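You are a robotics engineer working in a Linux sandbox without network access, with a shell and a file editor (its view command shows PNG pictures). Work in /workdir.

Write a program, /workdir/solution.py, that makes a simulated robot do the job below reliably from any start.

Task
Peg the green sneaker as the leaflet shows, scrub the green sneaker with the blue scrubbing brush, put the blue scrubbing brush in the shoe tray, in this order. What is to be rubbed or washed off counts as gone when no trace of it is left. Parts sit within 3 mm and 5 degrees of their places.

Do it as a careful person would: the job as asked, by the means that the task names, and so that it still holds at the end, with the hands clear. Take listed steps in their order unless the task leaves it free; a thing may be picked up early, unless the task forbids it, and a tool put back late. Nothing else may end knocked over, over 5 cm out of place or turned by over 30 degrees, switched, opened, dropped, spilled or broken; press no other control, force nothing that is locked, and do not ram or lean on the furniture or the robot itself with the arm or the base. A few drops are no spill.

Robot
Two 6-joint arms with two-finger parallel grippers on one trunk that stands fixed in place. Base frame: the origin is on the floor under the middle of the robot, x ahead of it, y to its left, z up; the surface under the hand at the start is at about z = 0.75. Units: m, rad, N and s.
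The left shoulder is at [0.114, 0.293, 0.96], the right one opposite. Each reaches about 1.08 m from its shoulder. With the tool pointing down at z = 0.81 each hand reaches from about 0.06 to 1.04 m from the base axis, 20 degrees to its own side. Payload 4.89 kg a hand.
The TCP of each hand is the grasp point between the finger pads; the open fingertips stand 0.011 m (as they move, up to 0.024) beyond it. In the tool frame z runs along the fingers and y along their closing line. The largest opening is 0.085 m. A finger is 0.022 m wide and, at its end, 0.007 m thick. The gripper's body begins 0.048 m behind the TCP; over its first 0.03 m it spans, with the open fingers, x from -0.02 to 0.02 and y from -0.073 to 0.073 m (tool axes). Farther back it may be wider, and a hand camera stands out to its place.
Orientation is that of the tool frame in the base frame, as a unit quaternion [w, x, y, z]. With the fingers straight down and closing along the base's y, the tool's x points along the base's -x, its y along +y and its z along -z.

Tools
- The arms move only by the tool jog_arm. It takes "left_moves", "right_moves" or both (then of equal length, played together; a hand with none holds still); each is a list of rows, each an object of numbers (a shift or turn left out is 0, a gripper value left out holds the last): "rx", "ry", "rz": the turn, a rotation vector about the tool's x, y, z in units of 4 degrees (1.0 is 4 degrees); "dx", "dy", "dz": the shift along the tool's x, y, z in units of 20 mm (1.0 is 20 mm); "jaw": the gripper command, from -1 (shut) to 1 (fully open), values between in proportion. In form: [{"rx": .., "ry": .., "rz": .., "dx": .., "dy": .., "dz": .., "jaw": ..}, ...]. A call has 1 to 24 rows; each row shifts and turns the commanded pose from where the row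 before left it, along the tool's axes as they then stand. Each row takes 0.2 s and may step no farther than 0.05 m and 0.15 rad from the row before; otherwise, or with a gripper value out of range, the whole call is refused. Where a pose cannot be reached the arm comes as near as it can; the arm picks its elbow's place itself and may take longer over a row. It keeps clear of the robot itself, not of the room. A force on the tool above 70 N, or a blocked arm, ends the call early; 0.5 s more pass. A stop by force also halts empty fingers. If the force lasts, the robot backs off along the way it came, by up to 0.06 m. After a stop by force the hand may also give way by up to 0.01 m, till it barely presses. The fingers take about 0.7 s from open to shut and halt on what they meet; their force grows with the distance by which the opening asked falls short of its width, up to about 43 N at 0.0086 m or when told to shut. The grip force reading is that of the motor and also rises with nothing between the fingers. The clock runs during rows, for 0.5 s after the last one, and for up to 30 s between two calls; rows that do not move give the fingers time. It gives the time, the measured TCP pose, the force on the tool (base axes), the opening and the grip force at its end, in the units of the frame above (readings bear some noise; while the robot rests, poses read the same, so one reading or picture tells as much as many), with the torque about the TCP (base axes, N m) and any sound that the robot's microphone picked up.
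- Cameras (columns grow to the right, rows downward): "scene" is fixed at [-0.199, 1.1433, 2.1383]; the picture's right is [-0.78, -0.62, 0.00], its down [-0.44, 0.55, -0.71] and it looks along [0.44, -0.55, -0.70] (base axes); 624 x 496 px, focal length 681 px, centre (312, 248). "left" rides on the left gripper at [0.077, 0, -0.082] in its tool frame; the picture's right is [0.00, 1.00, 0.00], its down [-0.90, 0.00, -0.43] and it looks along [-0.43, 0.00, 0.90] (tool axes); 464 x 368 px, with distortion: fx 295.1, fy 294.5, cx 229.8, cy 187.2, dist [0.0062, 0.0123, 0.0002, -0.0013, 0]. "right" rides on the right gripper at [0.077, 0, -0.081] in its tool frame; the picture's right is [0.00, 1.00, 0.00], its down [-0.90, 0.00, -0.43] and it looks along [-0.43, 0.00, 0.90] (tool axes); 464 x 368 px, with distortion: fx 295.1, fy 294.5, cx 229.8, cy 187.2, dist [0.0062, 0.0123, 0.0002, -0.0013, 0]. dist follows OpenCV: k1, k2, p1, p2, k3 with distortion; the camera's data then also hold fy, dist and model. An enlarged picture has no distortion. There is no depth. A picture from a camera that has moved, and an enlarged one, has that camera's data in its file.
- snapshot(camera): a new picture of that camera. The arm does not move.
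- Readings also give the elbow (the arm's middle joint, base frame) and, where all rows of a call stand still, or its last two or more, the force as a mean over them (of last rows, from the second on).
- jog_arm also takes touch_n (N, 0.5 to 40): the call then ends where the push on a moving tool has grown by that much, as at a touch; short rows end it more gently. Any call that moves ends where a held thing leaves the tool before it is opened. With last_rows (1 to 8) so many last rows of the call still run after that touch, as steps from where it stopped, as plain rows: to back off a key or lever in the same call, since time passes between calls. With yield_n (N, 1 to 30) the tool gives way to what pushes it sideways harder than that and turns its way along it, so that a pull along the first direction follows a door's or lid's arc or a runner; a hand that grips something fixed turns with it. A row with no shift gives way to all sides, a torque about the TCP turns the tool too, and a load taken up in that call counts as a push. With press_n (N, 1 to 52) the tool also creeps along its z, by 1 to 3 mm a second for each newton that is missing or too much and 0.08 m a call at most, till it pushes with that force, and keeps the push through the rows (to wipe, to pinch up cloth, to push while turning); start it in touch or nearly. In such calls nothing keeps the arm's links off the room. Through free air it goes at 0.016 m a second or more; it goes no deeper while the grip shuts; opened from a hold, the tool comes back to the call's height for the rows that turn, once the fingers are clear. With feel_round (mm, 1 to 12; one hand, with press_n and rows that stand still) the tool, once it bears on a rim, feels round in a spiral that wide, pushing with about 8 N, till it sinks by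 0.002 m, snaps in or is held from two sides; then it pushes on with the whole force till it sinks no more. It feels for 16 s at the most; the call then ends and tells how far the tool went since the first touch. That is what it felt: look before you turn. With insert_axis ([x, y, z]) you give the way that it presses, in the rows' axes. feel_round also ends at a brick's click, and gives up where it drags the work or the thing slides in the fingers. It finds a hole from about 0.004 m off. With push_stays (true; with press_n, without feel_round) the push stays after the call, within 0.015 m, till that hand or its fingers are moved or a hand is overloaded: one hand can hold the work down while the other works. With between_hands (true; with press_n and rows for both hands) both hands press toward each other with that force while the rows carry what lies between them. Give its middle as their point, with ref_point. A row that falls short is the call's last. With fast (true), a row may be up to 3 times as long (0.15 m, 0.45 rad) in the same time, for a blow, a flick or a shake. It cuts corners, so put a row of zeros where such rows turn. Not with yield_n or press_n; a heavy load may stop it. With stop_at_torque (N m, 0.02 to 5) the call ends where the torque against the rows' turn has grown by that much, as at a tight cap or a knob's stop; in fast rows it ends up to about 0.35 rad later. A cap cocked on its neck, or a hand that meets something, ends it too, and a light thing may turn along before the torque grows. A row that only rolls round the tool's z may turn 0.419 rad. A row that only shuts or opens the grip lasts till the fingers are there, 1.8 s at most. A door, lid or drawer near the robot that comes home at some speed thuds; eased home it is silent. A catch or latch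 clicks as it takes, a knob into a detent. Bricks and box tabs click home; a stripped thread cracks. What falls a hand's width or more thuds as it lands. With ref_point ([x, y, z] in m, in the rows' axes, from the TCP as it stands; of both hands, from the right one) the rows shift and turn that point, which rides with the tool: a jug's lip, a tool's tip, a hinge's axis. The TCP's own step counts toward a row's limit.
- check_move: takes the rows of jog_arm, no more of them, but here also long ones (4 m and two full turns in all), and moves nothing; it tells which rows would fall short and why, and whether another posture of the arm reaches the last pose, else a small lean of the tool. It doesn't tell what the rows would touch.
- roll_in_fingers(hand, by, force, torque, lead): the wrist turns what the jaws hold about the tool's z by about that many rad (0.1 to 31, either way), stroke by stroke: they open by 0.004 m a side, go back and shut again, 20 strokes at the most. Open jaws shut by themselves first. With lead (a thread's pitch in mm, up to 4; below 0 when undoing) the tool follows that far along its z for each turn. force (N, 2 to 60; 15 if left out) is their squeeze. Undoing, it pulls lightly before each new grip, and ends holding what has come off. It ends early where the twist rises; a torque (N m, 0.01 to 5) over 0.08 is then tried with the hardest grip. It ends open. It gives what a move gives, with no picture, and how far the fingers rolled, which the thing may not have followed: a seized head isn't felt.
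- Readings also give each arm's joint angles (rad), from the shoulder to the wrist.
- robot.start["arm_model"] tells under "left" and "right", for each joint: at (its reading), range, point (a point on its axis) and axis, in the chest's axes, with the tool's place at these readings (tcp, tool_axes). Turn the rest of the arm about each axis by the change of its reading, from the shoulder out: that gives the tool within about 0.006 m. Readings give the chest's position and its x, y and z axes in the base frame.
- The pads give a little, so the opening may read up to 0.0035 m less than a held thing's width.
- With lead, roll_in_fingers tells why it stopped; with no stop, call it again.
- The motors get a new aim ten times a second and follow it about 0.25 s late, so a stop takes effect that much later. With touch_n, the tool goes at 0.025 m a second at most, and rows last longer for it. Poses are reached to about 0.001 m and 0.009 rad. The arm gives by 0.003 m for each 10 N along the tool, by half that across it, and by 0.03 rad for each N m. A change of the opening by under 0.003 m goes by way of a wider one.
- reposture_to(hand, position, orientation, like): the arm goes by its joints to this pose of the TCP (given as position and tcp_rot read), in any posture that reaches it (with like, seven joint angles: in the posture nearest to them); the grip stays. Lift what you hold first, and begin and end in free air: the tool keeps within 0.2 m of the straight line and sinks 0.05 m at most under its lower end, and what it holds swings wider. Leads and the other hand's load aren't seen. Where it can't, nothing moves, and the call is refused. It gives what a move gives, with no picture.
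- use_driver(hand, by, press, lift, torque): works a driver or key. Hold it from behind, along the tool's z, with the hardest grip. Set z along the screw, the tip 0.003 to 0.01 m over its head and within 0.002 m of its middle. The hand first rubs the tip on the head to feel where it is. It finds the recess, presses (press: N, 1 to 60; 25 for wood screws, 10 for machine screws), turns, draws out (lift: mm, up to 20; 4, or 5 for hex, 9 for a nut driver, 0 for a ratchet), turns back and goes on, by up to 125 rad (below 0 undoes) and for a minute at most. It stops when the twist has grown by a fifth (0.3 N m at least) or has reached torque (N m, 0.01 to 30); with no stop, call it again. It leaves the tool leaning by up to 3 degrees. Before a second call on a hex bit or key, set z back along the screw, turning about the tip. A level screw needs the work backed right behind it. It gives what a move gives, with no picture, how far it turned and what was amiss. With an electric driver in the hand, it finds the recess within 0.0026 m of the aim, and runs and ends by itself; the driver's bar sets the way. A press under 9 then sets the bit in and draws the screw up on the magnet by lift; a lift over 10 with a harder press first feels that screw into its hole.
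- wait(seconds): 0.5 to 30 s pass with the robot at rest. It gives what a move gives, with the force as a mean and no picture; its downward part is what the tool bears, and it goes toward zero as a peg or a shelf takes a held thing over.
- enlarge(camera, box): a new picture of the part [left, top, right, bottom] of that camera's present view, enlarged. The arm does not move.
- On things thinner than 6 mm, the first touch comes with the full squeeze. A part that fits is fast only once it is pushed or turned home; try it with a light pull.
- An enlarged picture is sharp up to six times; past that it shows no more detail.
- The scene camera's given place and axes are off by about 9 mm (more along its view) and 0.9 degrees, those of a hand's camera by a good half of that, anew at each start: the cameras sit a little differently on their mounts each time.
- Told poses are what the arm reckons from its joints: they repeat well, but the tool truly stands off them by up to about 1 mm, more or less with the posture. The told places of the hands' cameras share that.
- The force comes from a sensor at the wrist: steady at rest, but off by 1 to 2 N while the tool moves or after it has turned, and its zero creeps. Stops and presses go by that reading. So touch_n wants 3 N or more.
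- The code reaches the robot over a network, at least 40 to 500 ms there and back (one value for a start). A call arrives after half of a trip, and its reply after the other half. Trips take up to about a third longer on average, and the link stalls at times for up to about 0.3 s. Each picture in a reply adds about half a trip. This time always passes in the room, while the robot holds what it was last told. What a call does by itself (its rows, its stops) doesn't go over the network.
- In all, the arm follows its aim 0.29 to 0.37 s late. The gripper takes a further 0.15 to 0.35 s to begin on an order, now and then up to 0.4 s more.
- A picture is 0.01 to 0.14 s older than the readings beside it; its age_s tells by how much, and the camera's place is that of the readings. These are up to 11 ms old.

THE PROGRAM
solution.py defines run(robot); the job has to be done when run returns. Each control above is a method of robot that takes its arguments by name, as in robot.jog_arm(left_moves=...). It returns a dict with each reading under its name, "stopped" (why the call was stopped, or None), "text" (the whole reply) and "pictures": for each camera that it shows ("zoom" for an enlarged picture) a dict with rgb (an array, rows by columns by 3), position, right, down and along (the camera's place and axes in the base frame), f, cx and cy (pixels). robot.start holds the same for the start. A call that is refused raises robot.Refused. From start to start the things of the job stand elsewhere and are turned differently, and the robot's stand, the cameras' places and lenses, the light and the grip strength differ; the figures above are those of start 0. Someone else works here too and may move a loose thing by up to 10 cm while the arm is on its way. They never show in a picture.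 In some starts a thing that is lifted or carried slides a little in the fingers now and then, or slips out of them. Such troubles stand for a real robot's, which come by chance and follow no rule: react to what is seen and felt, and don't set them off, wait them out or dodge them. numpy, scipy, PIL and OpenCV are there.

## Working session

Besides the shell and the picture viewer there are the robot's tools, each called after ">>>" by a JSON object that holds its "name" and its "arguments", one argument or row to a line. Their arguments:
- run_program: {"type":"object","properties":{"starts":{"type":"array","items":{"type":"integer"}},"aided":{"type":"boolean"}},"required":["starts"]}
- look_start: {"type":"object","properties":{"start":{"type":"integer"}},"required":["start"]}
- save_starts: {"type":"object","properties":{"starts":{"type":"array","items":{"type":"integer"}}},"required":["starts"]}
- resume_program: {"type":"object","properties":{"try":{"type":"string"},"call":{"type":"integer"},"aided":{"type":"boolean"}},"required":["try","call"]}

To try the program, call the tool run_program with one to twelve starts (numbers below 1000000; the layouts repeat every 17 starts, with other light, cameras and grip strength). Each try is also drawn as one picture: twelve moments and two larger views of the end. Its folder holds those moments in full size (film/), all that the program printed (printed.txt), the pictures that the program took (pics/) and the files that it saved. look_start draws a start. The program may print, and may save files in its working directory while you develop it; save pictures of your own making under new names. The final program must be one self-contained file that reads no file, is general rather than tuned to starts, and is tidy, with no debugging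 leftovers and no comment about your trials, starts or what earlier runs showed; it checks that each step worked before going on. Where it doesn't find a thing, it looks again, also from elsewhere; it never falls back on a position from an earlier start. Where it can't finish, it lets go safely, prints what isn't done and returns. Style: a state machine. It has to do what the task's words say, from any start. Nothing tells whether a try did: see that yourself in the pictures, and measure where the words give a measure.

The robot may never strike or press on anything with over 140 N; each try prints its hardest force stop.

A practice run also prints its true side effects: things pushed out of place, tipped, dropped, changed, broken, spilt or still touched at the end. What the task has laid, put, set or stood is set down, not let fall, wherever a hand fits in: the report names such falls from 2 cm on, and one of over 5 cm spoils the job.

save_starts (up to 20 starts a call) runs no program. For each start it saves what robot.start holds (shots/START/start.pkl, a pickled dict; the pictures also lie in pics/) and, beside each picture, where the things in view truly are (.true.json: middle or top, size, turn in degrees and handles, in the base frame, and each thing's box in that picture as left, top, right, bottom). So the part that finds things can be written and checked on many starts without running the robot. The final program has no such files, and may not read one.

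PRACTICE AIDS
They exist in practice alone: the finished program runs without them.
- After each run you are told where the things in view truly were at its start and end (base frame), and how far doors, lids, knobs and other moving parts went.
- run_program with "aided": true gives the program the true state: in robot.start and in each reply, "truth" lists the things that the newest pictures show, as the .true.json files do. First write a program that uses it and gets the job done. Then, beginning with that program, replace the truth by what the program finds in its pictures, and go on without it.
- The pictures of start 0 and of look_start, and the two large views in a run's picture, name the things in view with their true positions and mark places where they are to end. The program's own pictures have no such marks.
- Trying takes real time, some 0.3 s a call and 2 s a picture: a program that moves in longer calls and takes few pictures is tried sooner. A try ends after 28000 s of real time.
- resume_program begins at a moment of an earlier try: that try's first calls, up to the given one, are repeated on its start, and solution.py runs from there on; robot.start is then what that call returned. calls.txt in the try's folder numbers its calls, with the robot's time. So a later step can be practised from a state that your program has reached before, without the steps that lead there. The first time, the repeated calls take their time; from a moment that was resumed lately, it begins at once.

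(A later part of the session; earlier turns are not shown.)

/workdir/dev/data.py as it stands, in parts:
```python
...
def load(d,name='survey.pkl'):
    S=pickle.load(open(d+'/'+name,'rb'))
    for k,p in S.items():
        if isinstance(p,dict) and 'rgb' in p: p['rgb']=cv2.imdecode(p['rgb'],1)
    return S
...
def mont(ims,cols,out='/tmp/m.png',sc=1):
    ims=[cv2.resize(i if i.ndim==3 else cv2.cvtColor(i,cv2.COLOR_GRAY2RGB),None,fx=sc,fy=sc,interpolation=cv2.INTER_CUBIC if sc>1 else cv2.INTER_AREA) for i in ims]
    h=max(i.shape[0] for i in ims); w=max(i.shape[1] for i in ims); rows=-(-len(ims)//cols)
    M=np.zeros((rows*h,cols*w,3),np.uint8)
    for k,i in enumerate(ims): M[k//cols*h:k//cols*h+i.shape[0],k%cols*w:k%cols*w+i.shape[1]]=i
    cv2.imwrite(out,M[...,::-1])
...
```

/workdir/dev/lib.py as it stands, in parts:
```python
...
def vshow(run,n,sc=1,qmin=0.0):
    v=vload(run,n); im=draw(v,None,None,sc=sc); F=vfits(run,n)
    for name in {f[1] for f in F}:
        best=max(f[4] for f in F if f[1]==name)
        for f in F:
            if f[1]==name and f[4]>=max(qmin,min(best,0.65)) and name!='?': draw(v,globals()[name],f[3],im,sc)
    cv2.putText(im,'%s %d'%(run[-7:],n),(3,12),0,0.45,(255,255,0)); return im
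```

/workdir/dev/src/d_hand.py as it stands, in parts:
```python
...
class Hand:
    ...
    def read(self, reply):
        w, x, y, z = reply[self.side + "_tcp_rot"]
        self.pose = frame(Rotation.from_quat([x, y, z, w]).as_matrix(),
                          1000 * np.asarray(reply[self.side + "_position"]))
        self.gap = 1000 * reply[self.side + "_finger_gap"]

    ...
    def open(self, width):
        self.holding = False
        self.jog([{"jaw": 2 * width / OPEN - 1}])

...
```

```bash
cd /workdir/dev; cat > tr.py <<'E'
import sys,glob,pickle,numpy as np
run=sys.argv[1]; a=int(sys.argv[2]); b=int(sys.argv[3]); last={}
for f in sorted(glob.glob('/workdir/runs/%s/v*.pkl'%run)):
    n=int(f[-8:-4])
    if a<=n<=b:
        T=pickle.load(open(f,'rb'))['truth']; print(n,'; '.join('%s %s %s/%s'%(x['name'].split()[-1],' '.join(str(round(1000*c)) for c in x['centre']),round(x.get('yaw')),x.get('tilt')) for x in T if x['name'].split()[-1] in sys.argv[4:]))
E
./lg 022_start38 72 150 | grep -v "q 0.[0-2]" | cut -c1-150; python tr.py 022_start38 72 206 sneaker cradle
```

```text
 72 131.8 jog l 10 [ 670.9 420.9 1056.7] F [0.2,-1.1,-0.2] M [0.19,0.05,0.0] gap 0.0445 0.1 
 74 134.4 jog l 4 [ 578.5 426.6 1120.5] F [-0.1,-1.5,-1.2] M [0.26,0.0,-0.02] gap 0.0445 0.1 
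 75 134.4 fit SNEAKER (593.3 352.9 753.9 | yaw 1.6 tilt 0.0) q 0.94 d [ 3.3 1.9 -0.1 0. 0. 1.6]
 75 134.4 STATE take_sneaker
 76 137.5 jog l 1 1.0 [ 578.6 426.6 1120.4] F [-0.3,-1.7,-1.0] M [0.29,-0.03,-0.02] gap 0.0851 0.1 
 77 139.9 jog l 7 [673.2 309.2 927.3] F [-0.2,0.0,0.0] M [0.02,-0.02,0.02] gap 0.0851 0.2 
 78 139.9 fit SNEAKER (593.3 352.5 753.7 | yaw 1.5 tilt 0.0) q 0.84 d [-0. -0.4 -0.1 -0. -0. -0.1]
 79 141.9 jog l 3 [673.9 309.4 877.5] F [-0.6,0.1,0.0] M [0.02,-0.07,-0.01] gap 0.0851 0.0 
 80 145.2 jog l 12 {'touch_n': 5} [673.7 309. 817.6] F [0.2,0.2,0.2] M [-0.02,0.03,0.03] gap 0.0851 0.0 
 81 147.4 jog l 1 -1.0 [674.3 308.6 819.7] F [-0.2,0.0,4.3] M [0.01,0.08,-0.04] gap 0.0712 27.5 
 82 149.0 jog l 3 [674. 308.4 837.5] F [0.4,0.0,-5.0] M [-0.04,-0.31,0.02] gap 0.0712 27.0 
 82 149.0 STATE lay_sneaker
 83 154.6 jog l 23 [523.4 -65.6 910.1] F [0.2,-2.3,-5.8] M [0.0,0.1,-0.01] gap 0.0707 27.5 
 84 154.6 in_hand SNEAKER (570.0 13.7 841.5 | yaw -90.2 tilt 2.2) q 0.80 of 1 slid [ 0.4 1.3 -3.7 -1.6 0.8 -0.2]
 85 156.6 jog l 3 [516.9 -64.6 884.1] F [0.3,-2.4,-5.4] M [0.0,0.1,-0.02] gap 0.0707 26.9 
 86 158.6 jog l 5 {'touch_n': 5} [517.3 -65.1 860.8] F [-0.2,0.7,-3.7] M [-0.47,0.02,0.0] gap 0.0707 27.0 
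 87 159.9 jog l 2 [513.8 -64.7 849. ] F [-0.1,0.1,-4.3] M [-0.4,0.01,0.0] gap 0.0707 27.5 
 88 161.6 jog l 4 {'touch_n': 7} [513.7 -64. 838.9] F [-0.6,1.1,-1.4] M [-0.24,0.13,0.0] gap 0.0707 27.5 row 4 (left touch 
 89 163.4 jog l 1 1.0 [513.8 -64.1 839.1] F [-0.7,0.5,0.5] M [-0.06,-0.09,-0.01] gap 0.0851 0.1 
 90 165.3 jog l 5 [513.6 -63.8 899.1] F [-0.5,0.1,-0.1] M [-0.02,-0.06,0.0] gap 0.0851 0.1 
 90 165.3 STATE check_sneaker
 91 169.1 jog l 14 [ 584.2 14.6 1057.9] F [-0.4,2.1,0.6] M [-0.31,-0.1,0.08] gap 0.0851 0.1 
 92 169.1 fit SNEAKER (563.8 15.3 771.9 | yaw -90.0 tilt 0.1) q 0.91 d [-1.2 1.2 -0.1 -0. -0.1 -0. ]
 92 169.1 fit SNEAKER (563.8 15.3 771.9 | yaw -90.0 tilt 0.1) q 0.91 d [-4.2 1.2 -0.1 -0. -0.1 -0. ]
 92 169.1 fit CRADLE (565.1 14.6 750.0 | yaw -90.0 tilt 0.2) q 0.63 d [ 0.1 -0. 0.8 0.1 0. -0. ]
 92 169.1 STATE take_sneaker
 93 170.9 jog l 1 1.0 [ 584.2 14.6 1057.7] F [-0.4,2.2,0.5] M [-0.33,-0.1,0.07] gap 0.0851 0.0 
 94 174.5 jog l 13 [517.8 -64.2 946. ] F [-0.4,-0.5,0.6] M [0.09,-0.03,0.0] gap 0.0851 0.0 
 95 174.5 fit SNEAKER (563.9 15.7 771.9 | yaw -90.1 tilt 0.1) q 0.86 d [-0.4 0.1 0. -0. -0. -0.1]
 96 176.5 jog l 3 [518.1 -64.5 895.9] F [0.0,-0.3,0.4] M [0.03,0.02,0.0] gap 0.0851 0.0 
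 97 179.8 jog l 12 {'touch_n': 5} [517.8 -64.8 836.2] F [0.3,-0.5,0.4] M [0.08,0.03,0.02] gap 0.0851 0.0 
 98 182.3 jog l 1 -1.0 [517.2 -65.7 837.8] F [-2.5,-3.3,4.0] M [0.13,-0.32,0.07] gap 0.0704 27.7 
 99 183.8 jog l 3 [517.8 -64.2 856.1] F [0.1,0.0,-4.6] M [-0.36,0.02,0.02] gap 0.0701 26.9 
 99 183.8 STATE lay_sneaker
 100 183.8 in_hand SNEAKER (564.5 15.6 787.3 | yaw -89.5 tilt 1.9) q 0.81 of 1 slid [-0.1 1. -4.3 -1.9 0.3 0.4]
 101 185.6 jog l 2 [513.1 -65.9 848.8] F [-0.5,0.1,-4.3] M [-0.38,-0.05,0.0] gap 0.0701 26.5 
 102 187.3 jog l 4 {'touch_n': 7} [513.1 -65.6 838.8] F [-0.2,0.3,-3.0] M [-0.32,0.05,0.02] gap 0.0696 25.6 row 4 (left touch 
 103 188.8 jog l 1 1.0 [513.2 -65.6 839.1] F [0.0,0.6,-0.1] M [-0.11,0.01,-0.02] gap 0.0851 0.1 
 104 190.7 jog l 4 [512.8 -65.1 898.4] F [-0.3,0.5,-0.6] M [-0.07,-0.04,-0.01] gap 0.0851 0.1 
 104 190.7 STATE check_sneaker
 105 194.4 jog l 14 [ 583.8 13.9 1057.7] F [0.2,2.0,1.0] M [-0.3,0.0,0.05] gap 0.0851 0.0 
 106 194.4 fit SNEAKER (562.0 15.3 771.9 | yaw -90.1 tilt 0.1) q 0.91 d [-1.4 -0.6 -0.1 -0. -0.1 -0.1]
 106 194.4 fit SNEAKER (562.0 15.3 771.9 | yaw -90.1 tilt 0.1) q 0.91 d [-4.4 2.4 -0.1 -0. -0.1 -0.1]
 106 194.4 fit CRADLE (565.2 14.5 750.1 | yaw -90.0 tilt 0.2) q 0.64 d [ 0.1 0.1 0.1 -0. 0. 0. ]
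 106 194.4 STATE take_sneaker
 107 196.3 jog l 1 1.0 [ 583.9 13.9 1057.7] F [0.5,2.3,1.0] M [-0.34,0.04,0.04] gap 0.0851 0.0 
 108 199.9 jog l 13 [515.5 -64.5 946.6] F [0.0,0.0,0.4] M [0.0,-0.01,-0.01] gap 0.0851 0.1 
 109 199.9 fit SNEAKER (561.8 15.7 771.9 | yaw -90.2 tilt 0.1) q 0.84 d [-0.4 -0.2 0. -0. -0. -0.1]
 110 201.8 jog l 3 [515.8 -64.6 896.4] F [0.4,0.4,0.5] M [-0.06,0.03,0.01] gap 0.0851 0.1 
 111 205.4 jog l 13 {'touch_n': 5} [516.3 -64.5 836. ] F [-0.2,0.2,-0.2] M [-0.03,0.0,-0.03] gap 0.0851 0.1 
 112 207.6 jog l 1 -1.0 [515.4 -65.6 837.9] F [-3.6,-4.5,3.0] M [0.24,-0.22,0.03] gap 0.0701 27.3 
 113 209.2 jog l 3 [516.4 -64.7 856.5] F [-0.1,0.0,-5.6] M [-0.39,0.06,-0.02] gap 0.0701 27.0 
 113 209.2 STATE lay_sneaker
 114 209.2 in_hand SNEAKER (563.0 15.1 787.4 | yaw -89.6 tilt 2.1) q 0.83 of 1 slid [-0.3 0.9 -4.3 -1.9 0.4 0.4]
 115 210.9 jog l 1 [512.7 -65.9 849.5] F [0.2,-0.2,-4.9] M [-0.36,0.08,-0.02] gap 0.0696 26.8 
 116 212.6 jog l 4 {'touch_n': 7} [513. -65.6 839. ] F [-0.8,0.7,-2.8] M [-0.35,0.0,0.01] gap 0.0696 26.6 row 4 (left touch 
 117 214.0 jog l 1 1.0 [513. -65.6 839.1] F [-0.3,0.6,0.1] M [-0.1,-0.02,0.0] gap 0.0851 0.0 
 118 215.9 jog l 5 [512.6 -65.6 899.4] F [-0.8,0.4,-0.7] M [-0.07,-0.12,-0.02] gap 0.0851 0.0 
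 118 215.9 STATE check_sneaker
 119 219.7 jog l 14 [ 584.5 13.2 1057.8] F [-0.3,2.4,1.0] M [-0.37,-0.1,0.08] gap 0.0851 0.1 
 120 219.7 fit SNEAKER (561.8 15.7 771.9 | yaw -90.0 tilt 0.1) q 0.91 d [-1.8 -0.9 -0.1 -0. -0. -0. ]
 120 219.7 fit SNEAKER (561.8 15.7 771.9 | yaw -90.0 tilt 0.1) q 0.91 d [-4.8 2.1 -0.1 -0. -0. -0. ]
 120 219.7 fit CRADLE (565.1 14.6 750.0 | yaw -90.0 tilt 0.1) q 0.64 d [-0.1 -0. -0.1 -0. -0.1 0. ]
 120 219.7 STATE take_sneaker
 121 221.5 jog l 1 1.0 [ 584.6 13.2 1057.7] F [0.0,2.3,0.6] M [-0.37,-0.06,0.07] gap 0.0851 0.1 
 122 225.1 jog l 13 [515.9 -64.8 945.8] F [-0.5,0.1,0.1] M [0.0,-0.08,-0.01] gap 0.0851 0.2 
 123 225.1 fit SNEAKER (561.7 16.1 771.9 | yaw -90.1 tilt 0.1) q 0.85 d [-0.4 -0.1 0. -0. -0. -0.1]
 124 227.1 jog l 3 [515.8 -64.5 895.7] F [-0.4,0.2,0.1] M [-0.04,-0.08,0.0] gap 0.0851 0.1 
 125 230.4 jog l 12 {'touch_n': 5} [515.8 -64. 836.4] F [0.0,0.3,0.0] M [-0.06,0.01,0.0] gap 0.0851 0.2 
 126 232.7 jog l 1 -1.0 [514.3 -65.1 838.3] F [-1.6,-2.6,4.6] M [0.02,0.02,0.01] gap 0.0704 27.9 
 127 234.2 jog l 3 [515.4 -64.2 855.5] F [0.0,0.3,-4.7] M [-0.41,0.07,-0.01] gap 0.0701 26.6 
 127 234.2 STATE lay_sneaker
 128 234.2 in_hand SNEAKER (562.1 15.4 786.5 | yaw -89.3 tilt 1.7) q 0.83 of 1 slid [ 0. 0.9 -4.5 -1.8 0.3 0.5]
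 129 235.9 jog l 1 [512.4 -65.2 849.9] F [-0.3,0.1,-4.4] M [-0.39,0.02,0.01] gap 0.0696 26.3 
 130 237.6 jog l 4 {'touch_n': 7} [512.8 -65.9 838.9] F [-0.3,0.3,-2.4] M [-0.28,0.06,-0.01] gap 0.0696 26.9 row 4 (left touch 
 131 239.2 jog l 1 1.0 [513. -65.6 839.2] F [0.3,0.0,-0.1] M [0.0,0.04,-0.01] gap 0.0851 0.1 
 132 241.1 jog l 5 [512.4 -64.7 899.8] F [0.3,-0.3,0.3] M [0.04,0.03,0.0] gap 0.0851 0.0 
 132 241.1 STATE check_sneaker
 133 245.0 jog l 14 [ 584.9 14.8 1057.2] F [0.5,2.0,1.2] M [-0.3,-0.01,0.06] gap 0.0851 0.1 
 134 245.0 fit SNEAKER (562.5 14.9 771.9 | yaw -90.3 tilt 0.1) q 0.91 d [-0.9 -0.2 -0.1 -0. -0.1 -0.3]
 134 245.0 fit SNEAKER (562.5 14.9 771.9 | yaw -90.3 tilt 0.1) q 0.91 d [-3.9 2.8 -0.1 -0. -0.1 -0.3]
 134 245.0 fit CRADLE (565.3 14.8 750.0 | yaw -90.0 tilt 0.1) q 0.65 d [-0.2 0.2 -0.1 -0. -0. -0. ]
 134 245.0 STATE check_pegs
 135 247.2 jog l 3 [ 503.7 26.6 1040. ] F [0.5,2.0,1.2] M [-0.27,0.09,-0.05] gap 0.0851 0.0 
 136 247.2 STATE take_peg
 137 250.7 jog l 10 [ 876.4 164.5 1007.7] F [0.0,2.0,0.8] M [-0.3,-0.07,0.06] gap 0.0851 0.2 
 138 251.9 jog l 1 [ 876.1 165.6 1006.8] F [0.7,2.1,0.7] M [-0.3,0.05,0.06] gap 0.0851 0.1 
 139 251.9 fit PEG (835.5 117.5 776.0 | yaw 3.3 tilt 0.0) q 1.00 d [ 4.5 1.5 0. -0. 0. 3.3]
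 139 251.9 fit PEG (835.5 182.6 776.1 | yaw -3.8 tilt 0.1) q 1.00 d [-4.5 -5.4 0.1 0.1 -0. -3.8]
 139 251.9 fit PEG (835.6 52.3 776.1 | yaw 1.8 tilt 0.1) q 1.00 d [-4.4 -3.7 0.1 0. 0.1 1.8]
 141 254.4 jog l 1 -0.05882352941176472 [ 876.2 165.6 1007. ] F [0.4,1.9,0.4] M [-0.29,0.02,0.05] gap 0.04 0.1 
 142 256.4 jog l 5 [835.8 51. 903.1] F [0.7,2.0,1.4] M [-0.3,0.04,0.03] gap 0.04 0.1 
 143 256.4 fit PEG (835.5 52.4 776.1 | yaw 5.3 tilt 0.1) q 1.00 d [-0.1 0.2 -0. -0. 0. 3.5]
 144 258.2 jog l 2 [836. 52.5 878.6] F [0.3,1.4,1.3] M [-0.21,0.0,0.04] gap 0.04 0.0 
 145 260.7 jog l 7 {'touch_n': 5} [835.7 52.3 848. ] F [0.1,0.6,-0.1] M [-0.08,0.03,0.03] gap 0.04 0.0 
 146 262.3 jog l 1 -1.0 [835.6 52.3 848. ] F [0.3,0.1,-0.1] M [-0.03,0.03,0.02] gap 0.0221 28.4 
 147 264.0 jog l 4 [835.7 52.2 873.9] F [0.4,0.0,-0.7] M [-0.02,0.04,-0.02] gap 0.0221 28.5 
 148 266.0 jog l 5 [785.9 52.2 985.2] F [0.4,0.4,-0.6] M [-0.06,0.06,-0.04] gap 0.0221 28.6 
 148 266.0 STATE set_peg
 149 269.4 jog l 12 [542.2 177.4 984.4] F [0.0,-1.4,-1.7] M [0.24,0.03,-0.04] gap 0.0216 29.0 
 150 269.4 in_hand PEG (543.1 177.7 909.9 | yaw -90.0 tilt 1.7) q 1.00 of 1 slid [-0.6 0.3 -2.5 -0.1 -1.4 -0. ]
73 cradle 565 15 779 -90/0; sneaker 593 352 804 2/89
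75 cradle 565 15 779 -90/0; sneaker 593 352 804 2/89
78 cradle 565 15 779 -90/0; sneaker 593 352 804 2/89
84 cradle 565 15 779 -90/0; sneaker 572 14 893 -90/91
92 cradle 565 15 779 -90/0; sneaker 564 16 822 -90/89
95 cradle 565 15 779 -90/0; sneaker 564 16 822 -90/89
100 cradle 565 15 779 -90/0; sneaker 566 17 838 -90/91
106 cradle 565 15 779 -90/0; sneaker 562 16 822 -90/89
109 cradle 565 15 779 -90/0; sneaker 562 16 822 -90/89
114 cradle 565 15 779 -90/0; sneaker 565 16 838 -90/92
120 cradle 565 15 779 -90/0; sneaker 562 16 822 -90/89
123 cradle 565 15 779 -90/0; sneaker 562 16 822 -90/89
128 cradle 565 15 779 -90/0; sneaker 564 16 837 -90/91
134 cradle 565 15 779 -90/0; sneaker 562 15 822 -90/89
136 cradle 565 15 779 -90/0; sneaker 562 15 822 -90/89
139 cradle 565 15 779 -90/0; sneaker 562 15 822 -90/89
143 cradle 565 15 779 -90/0; sneaker 562 15 822 -90/89
150 cradle 565 15 779 -90/0; sneaker 562 15 822 -90/89
159 cradle 565 15 779 -90/0; sneaker 562 15 822 -90/89
162 cradle 565 15 779 -90/0; sneaker 562 15 822 -90/89
166 cradle 565 15 779 -90/0; sneaker 562 15 822 -90/89
173 cradle 565 15 779 -90/0; sneaker 562 15 822 -90/89
183 cradle 565 15 779 -90/0; sneaker 561 20 822 -88/89
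186 cradle 565 15 779 -90/0; sneaker 561 20 822 -88/89
190 cradle 565 15 779 -90/0; sneaker 561 20 822 -88/89
197 cradle 565 15 779 -90/0; sneaker 561 20 822 -88/89
206 cradle 565 15 779 -90/0; sneaker 561 20 822 -88/89
```

```bash
cd /workdir/dev; ./lg 022_start38 150 206 | grep -v "q 0.[0-2]" | grep -v "fit PEG (8" | cut -c1-170; python tr.py 022_start38 150 206 peg | cut -c1-120
```

```text
 150 269.4 in_hand PEG (543.1 177.7 909.9 | yaw -90.0 tilt 1.7) q 1.00 of 1 slid [-0.6 0.3 -2.5 -0.1 -1.4 -0. ]
 151 271.0 jog l 1 [541.5 174.8 984.9] F [-0.5,-1.5,-1.1] M [0.24,-0.02,-0.04] gap 0.0216 28.6 
 152 272.8 jog l 4 [541.7 175.5 936.9] F [-0.2,-2.0,-1.5] M [0.32,0.01,-0.03] gap 0.0216 28.8 
 153 277.5 jog l 19 {'touch_n': 6} [542.4 175.6 850.8] F [0.1,1.1,0.4] M [-0.16,-0.02,0.0] gap 0.0216 28.5 row 19 (left touch 
 154 279.6 jog l 6 {'press_n': 12,'insert_axis': [-0.02,-0.0,1.0]} [542.7 175.6 850.7] F [-2.6,2.1,12.5] M [-0.12,0.13,-0.04] gap 0.0216 29.0 
 155 281.8 jog l 1 -0.24705882352941178 [542.6 175.6 850.8] F [-0.2,0.6,0.1] M [-0.12,-0.06,-0.02] gap 0.0323 0.0 
 156 283.6 jog l 4 [541.9 175.5 905.7] F [-0.2,-0.1,-0.5] M [-0.01,-0.04,-0.03] gap 0.0323 0.1 
 157 284.7 jog l 1 [542.6 175.8 910.8] F [-0.1,0.1,-0.1] M [-0.05,-0.04,-0.03] gap 0.0323 0.0 
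 157 284.7 STATE check_pegs
 158 288.1 jog l 12 [ 504.4 24.1 1040. ] F [0.6,2.8,1.2] M [-0.41,0.09,-0.1] gap 0.0323 0.0 
 159 288.1 fit PEG (544.3 178.3 773.6 | yaw -90.0 tilt 0.3) q 0.80 d [-0.5 1.8 0.6 0.2 -0.1 0. ]
 159 288.1 STATE take_peg
 160 291.7 jog l 10 [ 876.3 166.1 1006.9] F [0.6,2.3,0.8] M [-0.37,0.02,0.05] gap 0.0323 0.1 
 161 292.9 jog l 1 [ 877.1 166.3 1006.7] F [0.8,2.3,0.6] M [-0.38,0.04,0.05] gap 0.0323 0.1 
 164 295.2 jog l 1 -0.05882352941176472 [ 877. 166.3 1006.6] F [0.5,2.1,0.5] M [-0.33,0.01,0.05] gap 0.0403 0.1 
 165 297.2 jog l 4 [834.4 117.1 903.4] F [0.4,2.2,0.7] M [-0.36,0.02,0.04] gap 0.0403 0.1 
 167 298.9 jog l 2 [835.1 117.9 878. ] F [0.4,1.8,1.3] M [-0.29,0.02,0.02] gap 0.0403 0.0 
 168 301.3 jog l 7 {'touch_n': 5} [834.9 117.9 848.2] F [-0.4,-0.2,-0.3] M [-0.01,-0.03,0.0] gap 0.0403 0.0 
 169 302.9 jog l 1 -1.0 [834.9 118. 848.2] F [-0.1,0.0,-0.5] M [-0.01,-0.01,0.0] gap 0.0216 28.9 
 170 304.6 jog l 4 [834.7 117.8 873.9] F [0.5,0.1,-1.2] M [-0.02,0.08,-0.01] gap 0.0216 28.3 
 171 306.6 jog l 5 [785.3 117.4 985.2] F [0.4,0.3,-1.2] M [-0.05,0.09,0.0] gap 0.0216 28.5 
 171 306.6 STATE set_peg
 172 311.7 jog l 21 [609.6 9.7 984.1] F [0.0,-2.4,-2.6] M [0.36,0.06,-0.04] gap 0.0216 29.3 
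 173 311.7 in_hand PEG (610.3 9.7 911.0 | yaw -135.1 tilt 0.3) q 1.00 of 1 slid [-0.1 0.3 -1.1 0. -0.6 -0. ]
 174 313.3 jog l 1 [609.5 10.1 985.3] F [-0.1,-2.9,-2.0] M [0.42,0.02,-0.04] gap 0.0216 28.8 
 175 315.1 jog l 4 [609.3 10. 936. ] F [-0.3,-2.4,-2.3] M [0.36,-0.03,-0.03] gap 0.0216 28.8 
 176 319.8 jog l 19 {'touch_n': 6} [609.5 9.6 849.9] F [1.1,-0.7,-0.8] M [0.16,0.03,0.01] gap 0.0216 28.8 row 19 (left touch 
 177 337.4 jog l 4 {'press_n': 12,'feel_round': 3,'insert_axis': [-0.01,-0.0,1.0]} [609.6 7.9 848.2] F [-1.5,5.0,6.9] M [0.35,0.21,-0.03] gap 0.0216 28.8 {'the left tool 
 178 339.6 jog l 6 {'press_n': 12,'insert_axis': [-0.01,-0.0,1.0]} [609.5 7.6 848.2] F [-0.8,5.1,11.7] M [0.34,0.27,0.01] gap 0.0216 28.8 
 179 342.4 jog l 1 -0.24705882352941178 [609.4 7.7 848.3] F [0.1,0.0,-0.1] M [0.0,0.05,0.01] gap 0.0323 0.1 
 180 344.4 jog l 5 [608.7 6.6 902.9] F [0.2,-0.4,-0.3] M [0.08,0.08,-0.01] gap 0.0323 0.1 
 181 345.6 jog l 1 [610.2 7.6 908.5] F [0.2,-0.3,-0.4] M [0.03,0.05,-0.01] gap 0.0323 0.0 
 181 345.6 STATE check_pegs
 182 349.9 jog l 17 [ 504.4 25. 1039.6] F [1.0,2.6,1.0] M [-0.37,0.17,-0.05] gap 0.0323 0.0 
 183 349.9 fit PEG (611.6 10.2 771.8 | yaw -90.0 tilt 0.4) q 0.59 d [ 0.2 1.5 -1.3 -0.1 0.4 -0. ]
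 183 349.9 fit PEG (543.8 178.1 773.4 | yaw -90.0 tilt 0.1) q 0.73 d [-0.2 1.3 0.5 -0.1 -0.1 0. ]
 183 349.9 STATE take_peg
 184 353.7 jog l 10 [ 877.1 165.5 1008.4] F [1.2,3.0,1.4] M [-0.45,0.14,0.09] gap 0.0323 0.0 
 185 354.9 jog l 1 [ 876.6 167. 1007.9] F [0.8,2.8,0.7] M [-0.42,0.1,0.06] gap 0.0323 0.0 
 188 357.0 jog l 1 -0.05882352941176472 [ 876.8 166.6 1008. ] F [1.1,3.0,0.9] M [-0.48,0.14,0.08] gap 0.0403 0.1 
 189 359.0 jog l 4 [836.5 182.3 903. ] F [0.4,2.9,1.2] M [-0.45,0.02,0.05] gap 0.0403 0.1 
 191 360.8 jog l 2 [835.9 181.8 878.2] F [1.0,2.6,1.3] M [-0.4,0.11,0.04] gap 0.0403 0.0 
 192 363.1 jog l 7 {'touch_n': 5} [835.8 182.1 847.8] F [-0.5,0.3,-0.3] M [-0.04,-0.07,0.0] gap 0.0403 0.1 
 193 364.9 jog l 1 -1.0 [835.7 182.1 847.9] F [0.1,0.3,0.4] M [-0.03,0.0,0.01] gap 0.0216 29.0 
 194 366.6 jog l 4 [835.7 182.2 874. ] F [0.1,0.1,-1.1] M [0.0,0.02,0.02] gap 0.0216 28.1 
 195 368.6 jog l 5 [785. 182.5 984.7] F [0.1,0.0,-0.6] M [-0.01,0.05,0.02] gap 0.0216 29.2 
 195 368.6 STATE set_peg
 196 372.8 jog l 15 [ 510.9 -149. 983.7] F [0.1,-2.3,-1.3] M [0.35,0.05,-0.03] gap 0.0216 29.0 
 197 372.8 in_hand PEG (511.7 -147.5 913.0 | yaw -89.9 tilt 0.3) q 1.00 of 1 slid [-1.4 0.5 1.3 0. -0.1 0. ]
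 198 374.4 jog l 1 [ 510.2 -151.3 984.1] F [-0.1,-1.9,-1.3] M [0.27,0.03,-0.02] gap 0.0216 28.7 
 199 376.2 jog l 4 [ 510.1 -150.6 933. ] F [-0.2,-2.1,-1.3] M [0.31,0.02,-0.01] gap 0.0216 29.2 
 200 380.9 jog l 19 {'touch_n': 6} [ 509.9 -150.4 846. ] F [-0.5,0.3,1.4] M [0.04,0.02,0.0] gap 0.0216 28.8 row 19 (left touch 
 201 383.1 jog l 6 {'press_n': 12,'insert_axis': [-0.0,-0.0,1.0]} [ 510.1 -150.5 846. ] F [-2.0,2.6,12.6] M [0.11,0.2,0.0] gap 0.0216 28.5 
 202 385.0 jog l 1 -0.24705882352941178 [ 510. -150.5 846. ] F [-0.4,-0.2,0.6] M [0.04,-0.06,0.01] gap 0.0323 0.0 
 203 387.0 jog l 5 [ 509.8 -150.6 900.4] F [-0.4,0.3,-0.5] M [-0.07,-0.06,0.0] gap 0.0323 0.0 
 204 388.1 jog l 1 [ 510.2 -150.8 905.8] F [0.5,0.3,0.3] M [-0.05,0.06,-0.01] gap 0.0323 0.1 
 204 388.1 STATE check_pegs
 205 391.5 jog l 12 [ 504.2 25.3 1039.9] F [0.7,1.6,1.0] M [-0.25,0.08,-0.05] gap 0.0323 0.1 
 206 391.5 fit PEG (510.1 -149.5 775.1 | yaw -90.0 tilt 0.2) q 0.77 d [ 0.6 -0.1 2.2 0.1 -0.1 -0. ]
 206 391.5 fit PEG (611.4 10.2 772.4 | yaw -90.0 tilt 0.4) q 0.59 d [ 0.3 1.4 -0.6 -0.1 0.4 -0. ]
 206 391.5 fit PEG (543.9 178.1 773.4 | yaw -90.0 tilt 0.1) q 0.72 d [-0.2 1.4 0.5 -0.1 -0.1 0. ]
 206 391.5 END
150 peg 835 183 802 -90/0; peg 836 118 802 -90/0; peg 542 178 934 -166/0
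159 peg 835 183 802 -90/0; peg 836 118 802 -90/0; peg 543 178 800 -166/0
162 peg 835 183 802 -90/0; peg 836 118 802 -90/0; peg 543 178 800 -166/0
166 peg 835 183 802 -90/0; peg 836 118 802 -90/0; peg 543 178 800 -166/0
173 peg 835 183 802 -90/0; peg 610 10 936 147/0; peg 543 178 800 -166/0
183 peg 835 183 802 -90/0; peg 610 10 801 149/0; peg 543 178 800 -166/0
186 peg 835 183 802 -90/0; peg 610 10 801 149/0; peg 543 178 800 -166/0
190 peg 835 183 802 -90/0; peg 610 10 801 149/0; peg 543 178 800 -166/0
197 peg 512 -148 938 -171/1; peg 610 10 801 149/0; peg 543 178 800 -166/0
206 peg 510 -149 800 -171/0; peg 610 10 801 149/0; peg 543 178 800 -166/0
```

```bash
cd /workdir/dev; cat > /tmp/a.py <<'E'
exec(open('/workdir/dev/lib.py').read())
r='022_start38'
mont([vshow(r,n,1) for n in (150,159,173,183,197,206)],3)
E
python /tmp/a.py
```

```text
(no output)
```

View /tmp/m.png

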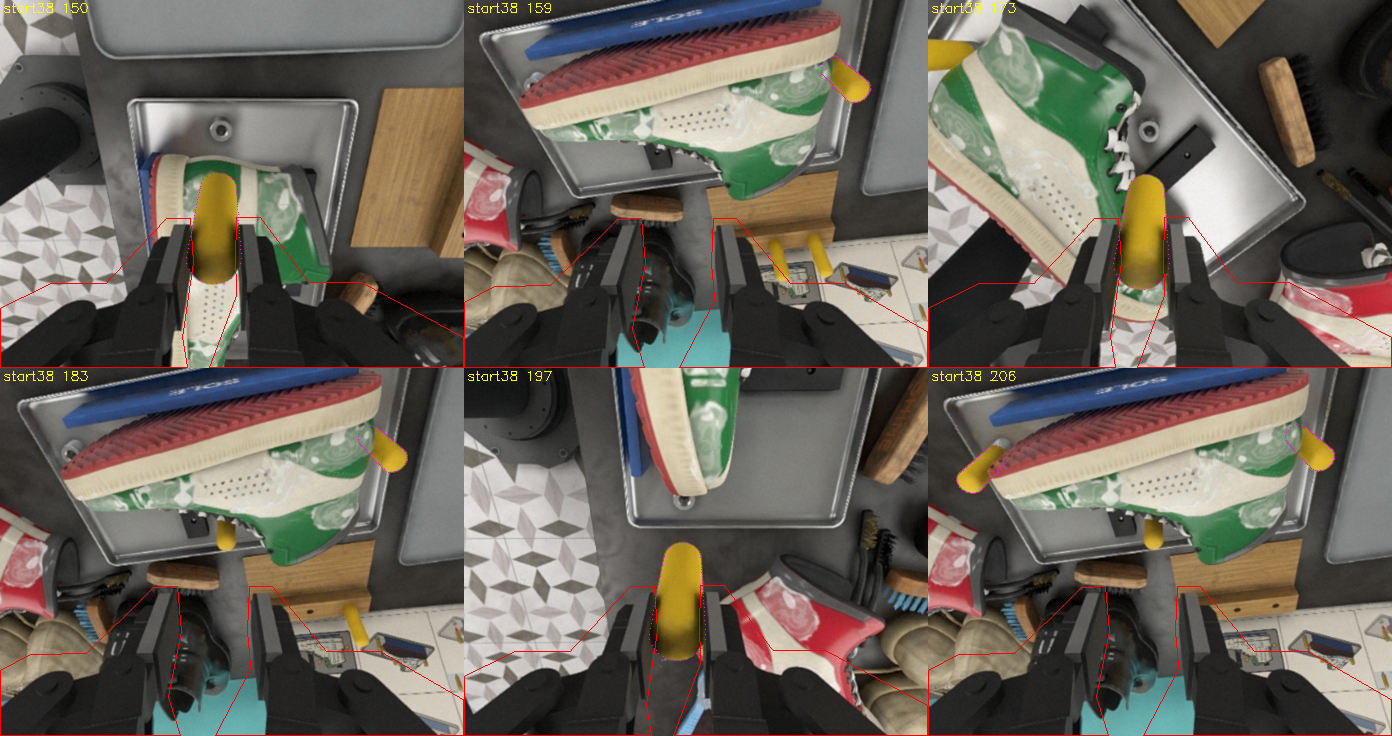

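```bash
cd /workdir/dev; grep -n "STATE" ../runs/022_start53/log.txt | awk '{printf "%s:%s ", $2,$5}'; echo; ./lg 022_start53 104 196 | grep -v "q 0.[0-2]" | grep -v "fit PEG (9" | grep "touch\|press\|in_hand\|STATE\|SET\|fit\|-1.0" | cut -c1-190; python tr.py 022_start53 80 196 sneaker cradle peg| cut -c1-150 | awk '{k=$0; sub(/^[0-9]+/,"",k); if(k!=p) print; p=k}'
```

```text
0:survey 17:check_bars 19:take_bar 28:set_bar 36:check_bars 38:take_bar 50:take_bar 59:set_bar 68:check_bars 70:check_sneaker 72:take_sneaker 79:lay_sneaker 87:check_sneaker 89:check_pegs 91:take_peg 105:set_peg 114:check_pegs 116:take_peg 130:set_peg 140:check_pegs 142:take_peg 155:set_peg 166:set_peg 177:check_pegs 179:take_peg 189:take_peg 
 105 173.6 STATE set_peg
 107 176.9 in_hand PEG (633.7 138.1 912.8 | yaw -91.4 tilt 0.3) q 1.00 of 1 slid [-0.6 0.3 -0.1 -0. 0.1 -0. ]
 109 179.4 jog l 4 [633.9 137. 935.4] F [-0.1,-1.0,1.0] M [0.16,-0.13,0.02] gap 0.0221 39.7 
 110 184.1 jog l 20 {'touch_n': 6} [634.2 137. 846.6] F [0.1,0.1,0.1] M [0.06,-0.01,0.01] gap 0.0221 39.9 row 20 (left touch 
 111 186.0 jog l 6 {'press_n': 12,'insert_axis': [0.34,-0.0,0.94]} [634.2 137.2 846.5] F [-0.6,3.1,11.6] M [0.12,0.19,-0.05] gap 0.0221 39.9 
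 114 190.0 STATE check_pegs
 116 193.1 fit PEG (635.2 138.1 773.5 | yaw -91.3 tilt 0.1) q 0.73 d [-0.4 1.5 0.6 -0. 0.1 0. ]
 116 193.1 STATE take_peg
 119 198.4 fit PEG (821.6 158.5 776.0 | yaw -0.0 tilt 0.1) q 0.77 d [ 2.6 3.5 0. 0.1 -0. -0. ]
 127 205.4 jog l 7 {'touch_n': 5} [937.2 68.6 848.2] F [0.1,0.2,-0.4] M [-0.02,0.01,-0.02] gap 0.0405 0.2 
 128 206.9 jog l 1 -1.0 [937.2 68.7 848.2] F [0.2,0.0,0.0] M [0.0,0.03,0.01] gap 0.0218 40.1 
 130 210.1 STATE set_peg
 132 214.9 in_hand PEG (698.1 -29.9 912.4 | yaw -136.5 tilt 0.0) q 1.00 of 1 slid [-0.9 0.3 0.3 -0. -0.2 -0. ]
 133 215.9 jog l 1 [695.4 -31.4 984.1] F [0.3,-1.0,0.7] M [0.14,-0.16,-0.04] gap 0.0218 39.4 
 135 221.6 jog l 19 {'touch_n': 6} [697.2 -31.4 856.4] F [2.5,-0.2,0.3] M [-0.05,0.04,-0.01] gap 0.0218 40.1 row 18 (left touch 
 136 225.1 jog l 4 {'press_n': 12,'feel_round': 3,'insert_axis': [0.34,-0.0,0.94]} [700.7 -34.4 846.6] F [1.3,0.7,0.7] M [-0.05,0.01,0.01] gap 0.0218 39.9 row 4 (left hand): it sank and bear
 137 227.0 jog l 6 {'press_n': 12,'insert_axis': [0.34,-0.0,0.94]} [700.9 -34.4 846.5] F [-1.3,1.9,10.9] M [-0.04,0.16,0.03] gap 0.0218 39.7 
 140 231.1 STATE check_pegs
 142 235.1 fit PEG (699.1 -31.5 772.8 | yaw -91.3 tilt 0.1) q 0.61 d [ 0.4 1.7 -0.3 -0.2 0.1 0. ]
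 142 235.1 fit PEG (634.5 137.7 773.4 | yaw -91.3 tilt 0.1) q 0.66 d [ 0. 0.8 0.5 -0.2 0. 0. ]
 142 235.1 STATE take_peg
 145 238.7 fit PEG (821.5 159.1 776.0 | yaw -0.1 tilt 0.1) q 0.79 d [ 2.5 4.1 -0. 0.1 -0. -0.1]
 152 245.2 jog l 7 {'touch_n': 5} [936.7 133.8 848.4] F [-0.1,0.1,-0.1] M [-0.02,-0.02,-0.01] gap 0.0405 0.1 
 153 246.7 jog l 1 -1.0 [936.7 133.8 848.5] F [-0.2,0.2,0.0] M [-0.06,-0.04,0.0] gap 0.0218 40.2 
 155 249.9 STATE set_peg
 157 253.5 in_hand PEG (594.7 -187.2 907.8 | yaw -91.1 tilt 3.3) q 1.00 of 1 slid [-2.6 0.3 -4.6 -0.1 -3.1 -0. ]
 160 260.2 jog l 19 {'touch_n': 6} [ 594.1 -194.9 856.4] F [0.1,1.8,-1.1] M [-0.11,0.01,0.0] gap 0.0218 40.0 row 18 (left touch 
 161 277.5 jog l 4 {'press_n': 12,'feel_round': 3,'insert_axis': [0.12,-0.0,0.99]} [ 595.3 -192.7 854.9] F [-3.2,3.5,7.9] M [0.18,0.29,0.02] gap 0.0218 40.2 {'the left tool went since the fi
 162 294.4 jog l 4 {'press_n': 12,'feel_round': 6,'insert_axis': [0.12,-0.0,0.99]} [ 588.4 -194.1 853. ] F [10.7,1.2,5.5] M [-0.09,-0.83,-0.04] gap 0.0221 40.1 {'the left tool went since the
 164 297.8 SETBACK the part doesn't go home
 166 300.4 STATE set_peg
 168 301.7 in_hand PEG (595.0 -193.2 900.5 | yaw -91.5 tilt 7.9) q 0.64 of 50 slid [ 5.5 1.1 -7.9 -0.2 -8. -0. ]
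 171 309.1 jog l 20 {'touch_n': 6} [ 592. -201.7 868.7] F [0.1,-0.1,0.6] M [-0.04,0.02,-0.01] gap 0.0221 40.0 row 18 (left touch 
 172 326.4 jog l 4 {'press_n': 12,'feel_round': 3,'insert_axis': [-0.02,-0.01,1.0]} [ 594.3 -203.3 867. ] F [-1.6,-0.8,6.7] M [0.07,0.2,0.04] gap 0.0218 39.8 {'the left tool went since the f
 173 336.8 jog l 4 {'press_n': 12,'feel_round': 6,'insert_axis': [-0.02,-0.01,1.0]} [ 590. -202.5 849.5] F [0.4,0.3,0.5] M [0.02,0.03,-0.02] gap 0.0218 39.9 row 4 (left hand): it sank and be
 174 338.6 jog l 6 {'press_n': 12,'insert_axis': [-0.02,-0.01,1.0]} [ 590.6 -203. 849.2] F [-1.5,-1.0,10.8] M [0.15,0.11,0.01] gap 0.0218 40.4 
 177 342.7 STATE check_pegs
 178 346.0 jog l 12 [ 592.3 -14.9 1040.4] F [-0.4,0.3,-1.0] M [-0.01,0.01,0.02] gap 0.0323 0.0 
 179 346.0 fit PEG (698.2 -32.3 772.6 | yaw -91.3 tilt 0.1) q 0.61 d [ 1.1 0.9 -0.5 -0.1 0.1 0. ]
 179 346.0 fit PEG (634.6 137.7 773.3 | yaw -91.3 tilt 0.2) q 0.69 d [ 0.1 0.9 0.4 -0.3 0.1 0. ]
 179 346.0 STATE take_peg
 181 349.5 jog l 1 [ 876.4 162.2 1007.6] F [-0.6,1.4,-1.0] M [-0.16,0.05,0.02] gap 0.0323 0.1 
 182 349.5 fit PEG (821.0 159.1 776.0 | yaw -0.3 tilt 0.1) q 0.79 d [-4. 4.1 -0. 0.1 -0. -0.3]
 186 352.8 fit PEG (815.4 159.7 776.0 | yaw -0.2 tilt 0.0) q 0.43 d [-5.6 0.6 -0. -0.1 0. 0.1]
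 186 352.8 SETBACK the thing is no longer where it was seen
 188 354.7 jog l 1 [821.2 159.1 903.3] F [-0.2,0.9,-1.0] M [-0.08,0.11,0.0] gap 0.0405 0.0 
 189 355.9 STATE take_peg
 192 358.7 fit PEG (822.6 159.5 776.0 | yaw 0.9 tilt 0.0) q 0.77 d [-2.4 -1.5 0. -0. 0. 0.9]
 196 361.5 fit PEG (815.5 159.8 776.0 | yaw 1.1 tilt 0.1) q 0.43 d [-7. 0.5 -0. -0.1 0. 0.1]
 196 361.5 SETBACK the thing is no longer where it was seen
81 cradle 653 -25 779 -91/0; peg 937 135 802 -90/0; peg 937 70 802 -90/0; peg 937 5 802 -90/0; sneaker 661 -27 892 -91/91
89 cradle 653 -25 779 -91/0; peg 937 135 802 -90/0; peg 937 70 802 -90/0; peg 937 5 802 -90/0; sneaker 651 -26 822 -92/89
107 cradle 653 -25 779 -91/0; peg 937 135 802 -90/0; peg 937 70 802 -90/0; peg 634 138 939 -162/0; sneaker 651 -26 822 -92/89
116 cradle 653 -25 779 -91/0; peg 937 135 802 -90/0; peg 937 70 802 -90/0; peg 634 138 800 -162/0; sneaker 651 -26 822 -92/89
132 cradle 653 -25 779 -91/0; peg 937 135 802 -90/0; peg 697 -30 939 149/0; peg 634 138 800 -162/0; sneaker 651 -26 822 -92/89
142 cradle 653 -25 779 -91/0; peg 937 135 802 -90/0; peg 698 -31 801 149/0; peg 634 138 800 -162/0; sneaker 649 -22 822 -89/89
157 cradle 653 -25 779 -91/0; peg 595 -190 929 -170/0; peg 698 -31 801 149/0; peg 634 138 800 -162/0; sneaker 649 -22 822 -89/89
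168 cradle 652 -26 779 -92/0; peg 595 -191 933 -168/5; peg 697 -31 801 148/0; peg 634 138 800 -163/0; sneaker 648 -23 822 -90/89
179 cradle 652 -26 779 -92/0; peg 588 -232 778 177/117; peg 697 -31 801 148/0; peg 634 138 800 -163/0; sneaker 648 -23 822 -90/89
```

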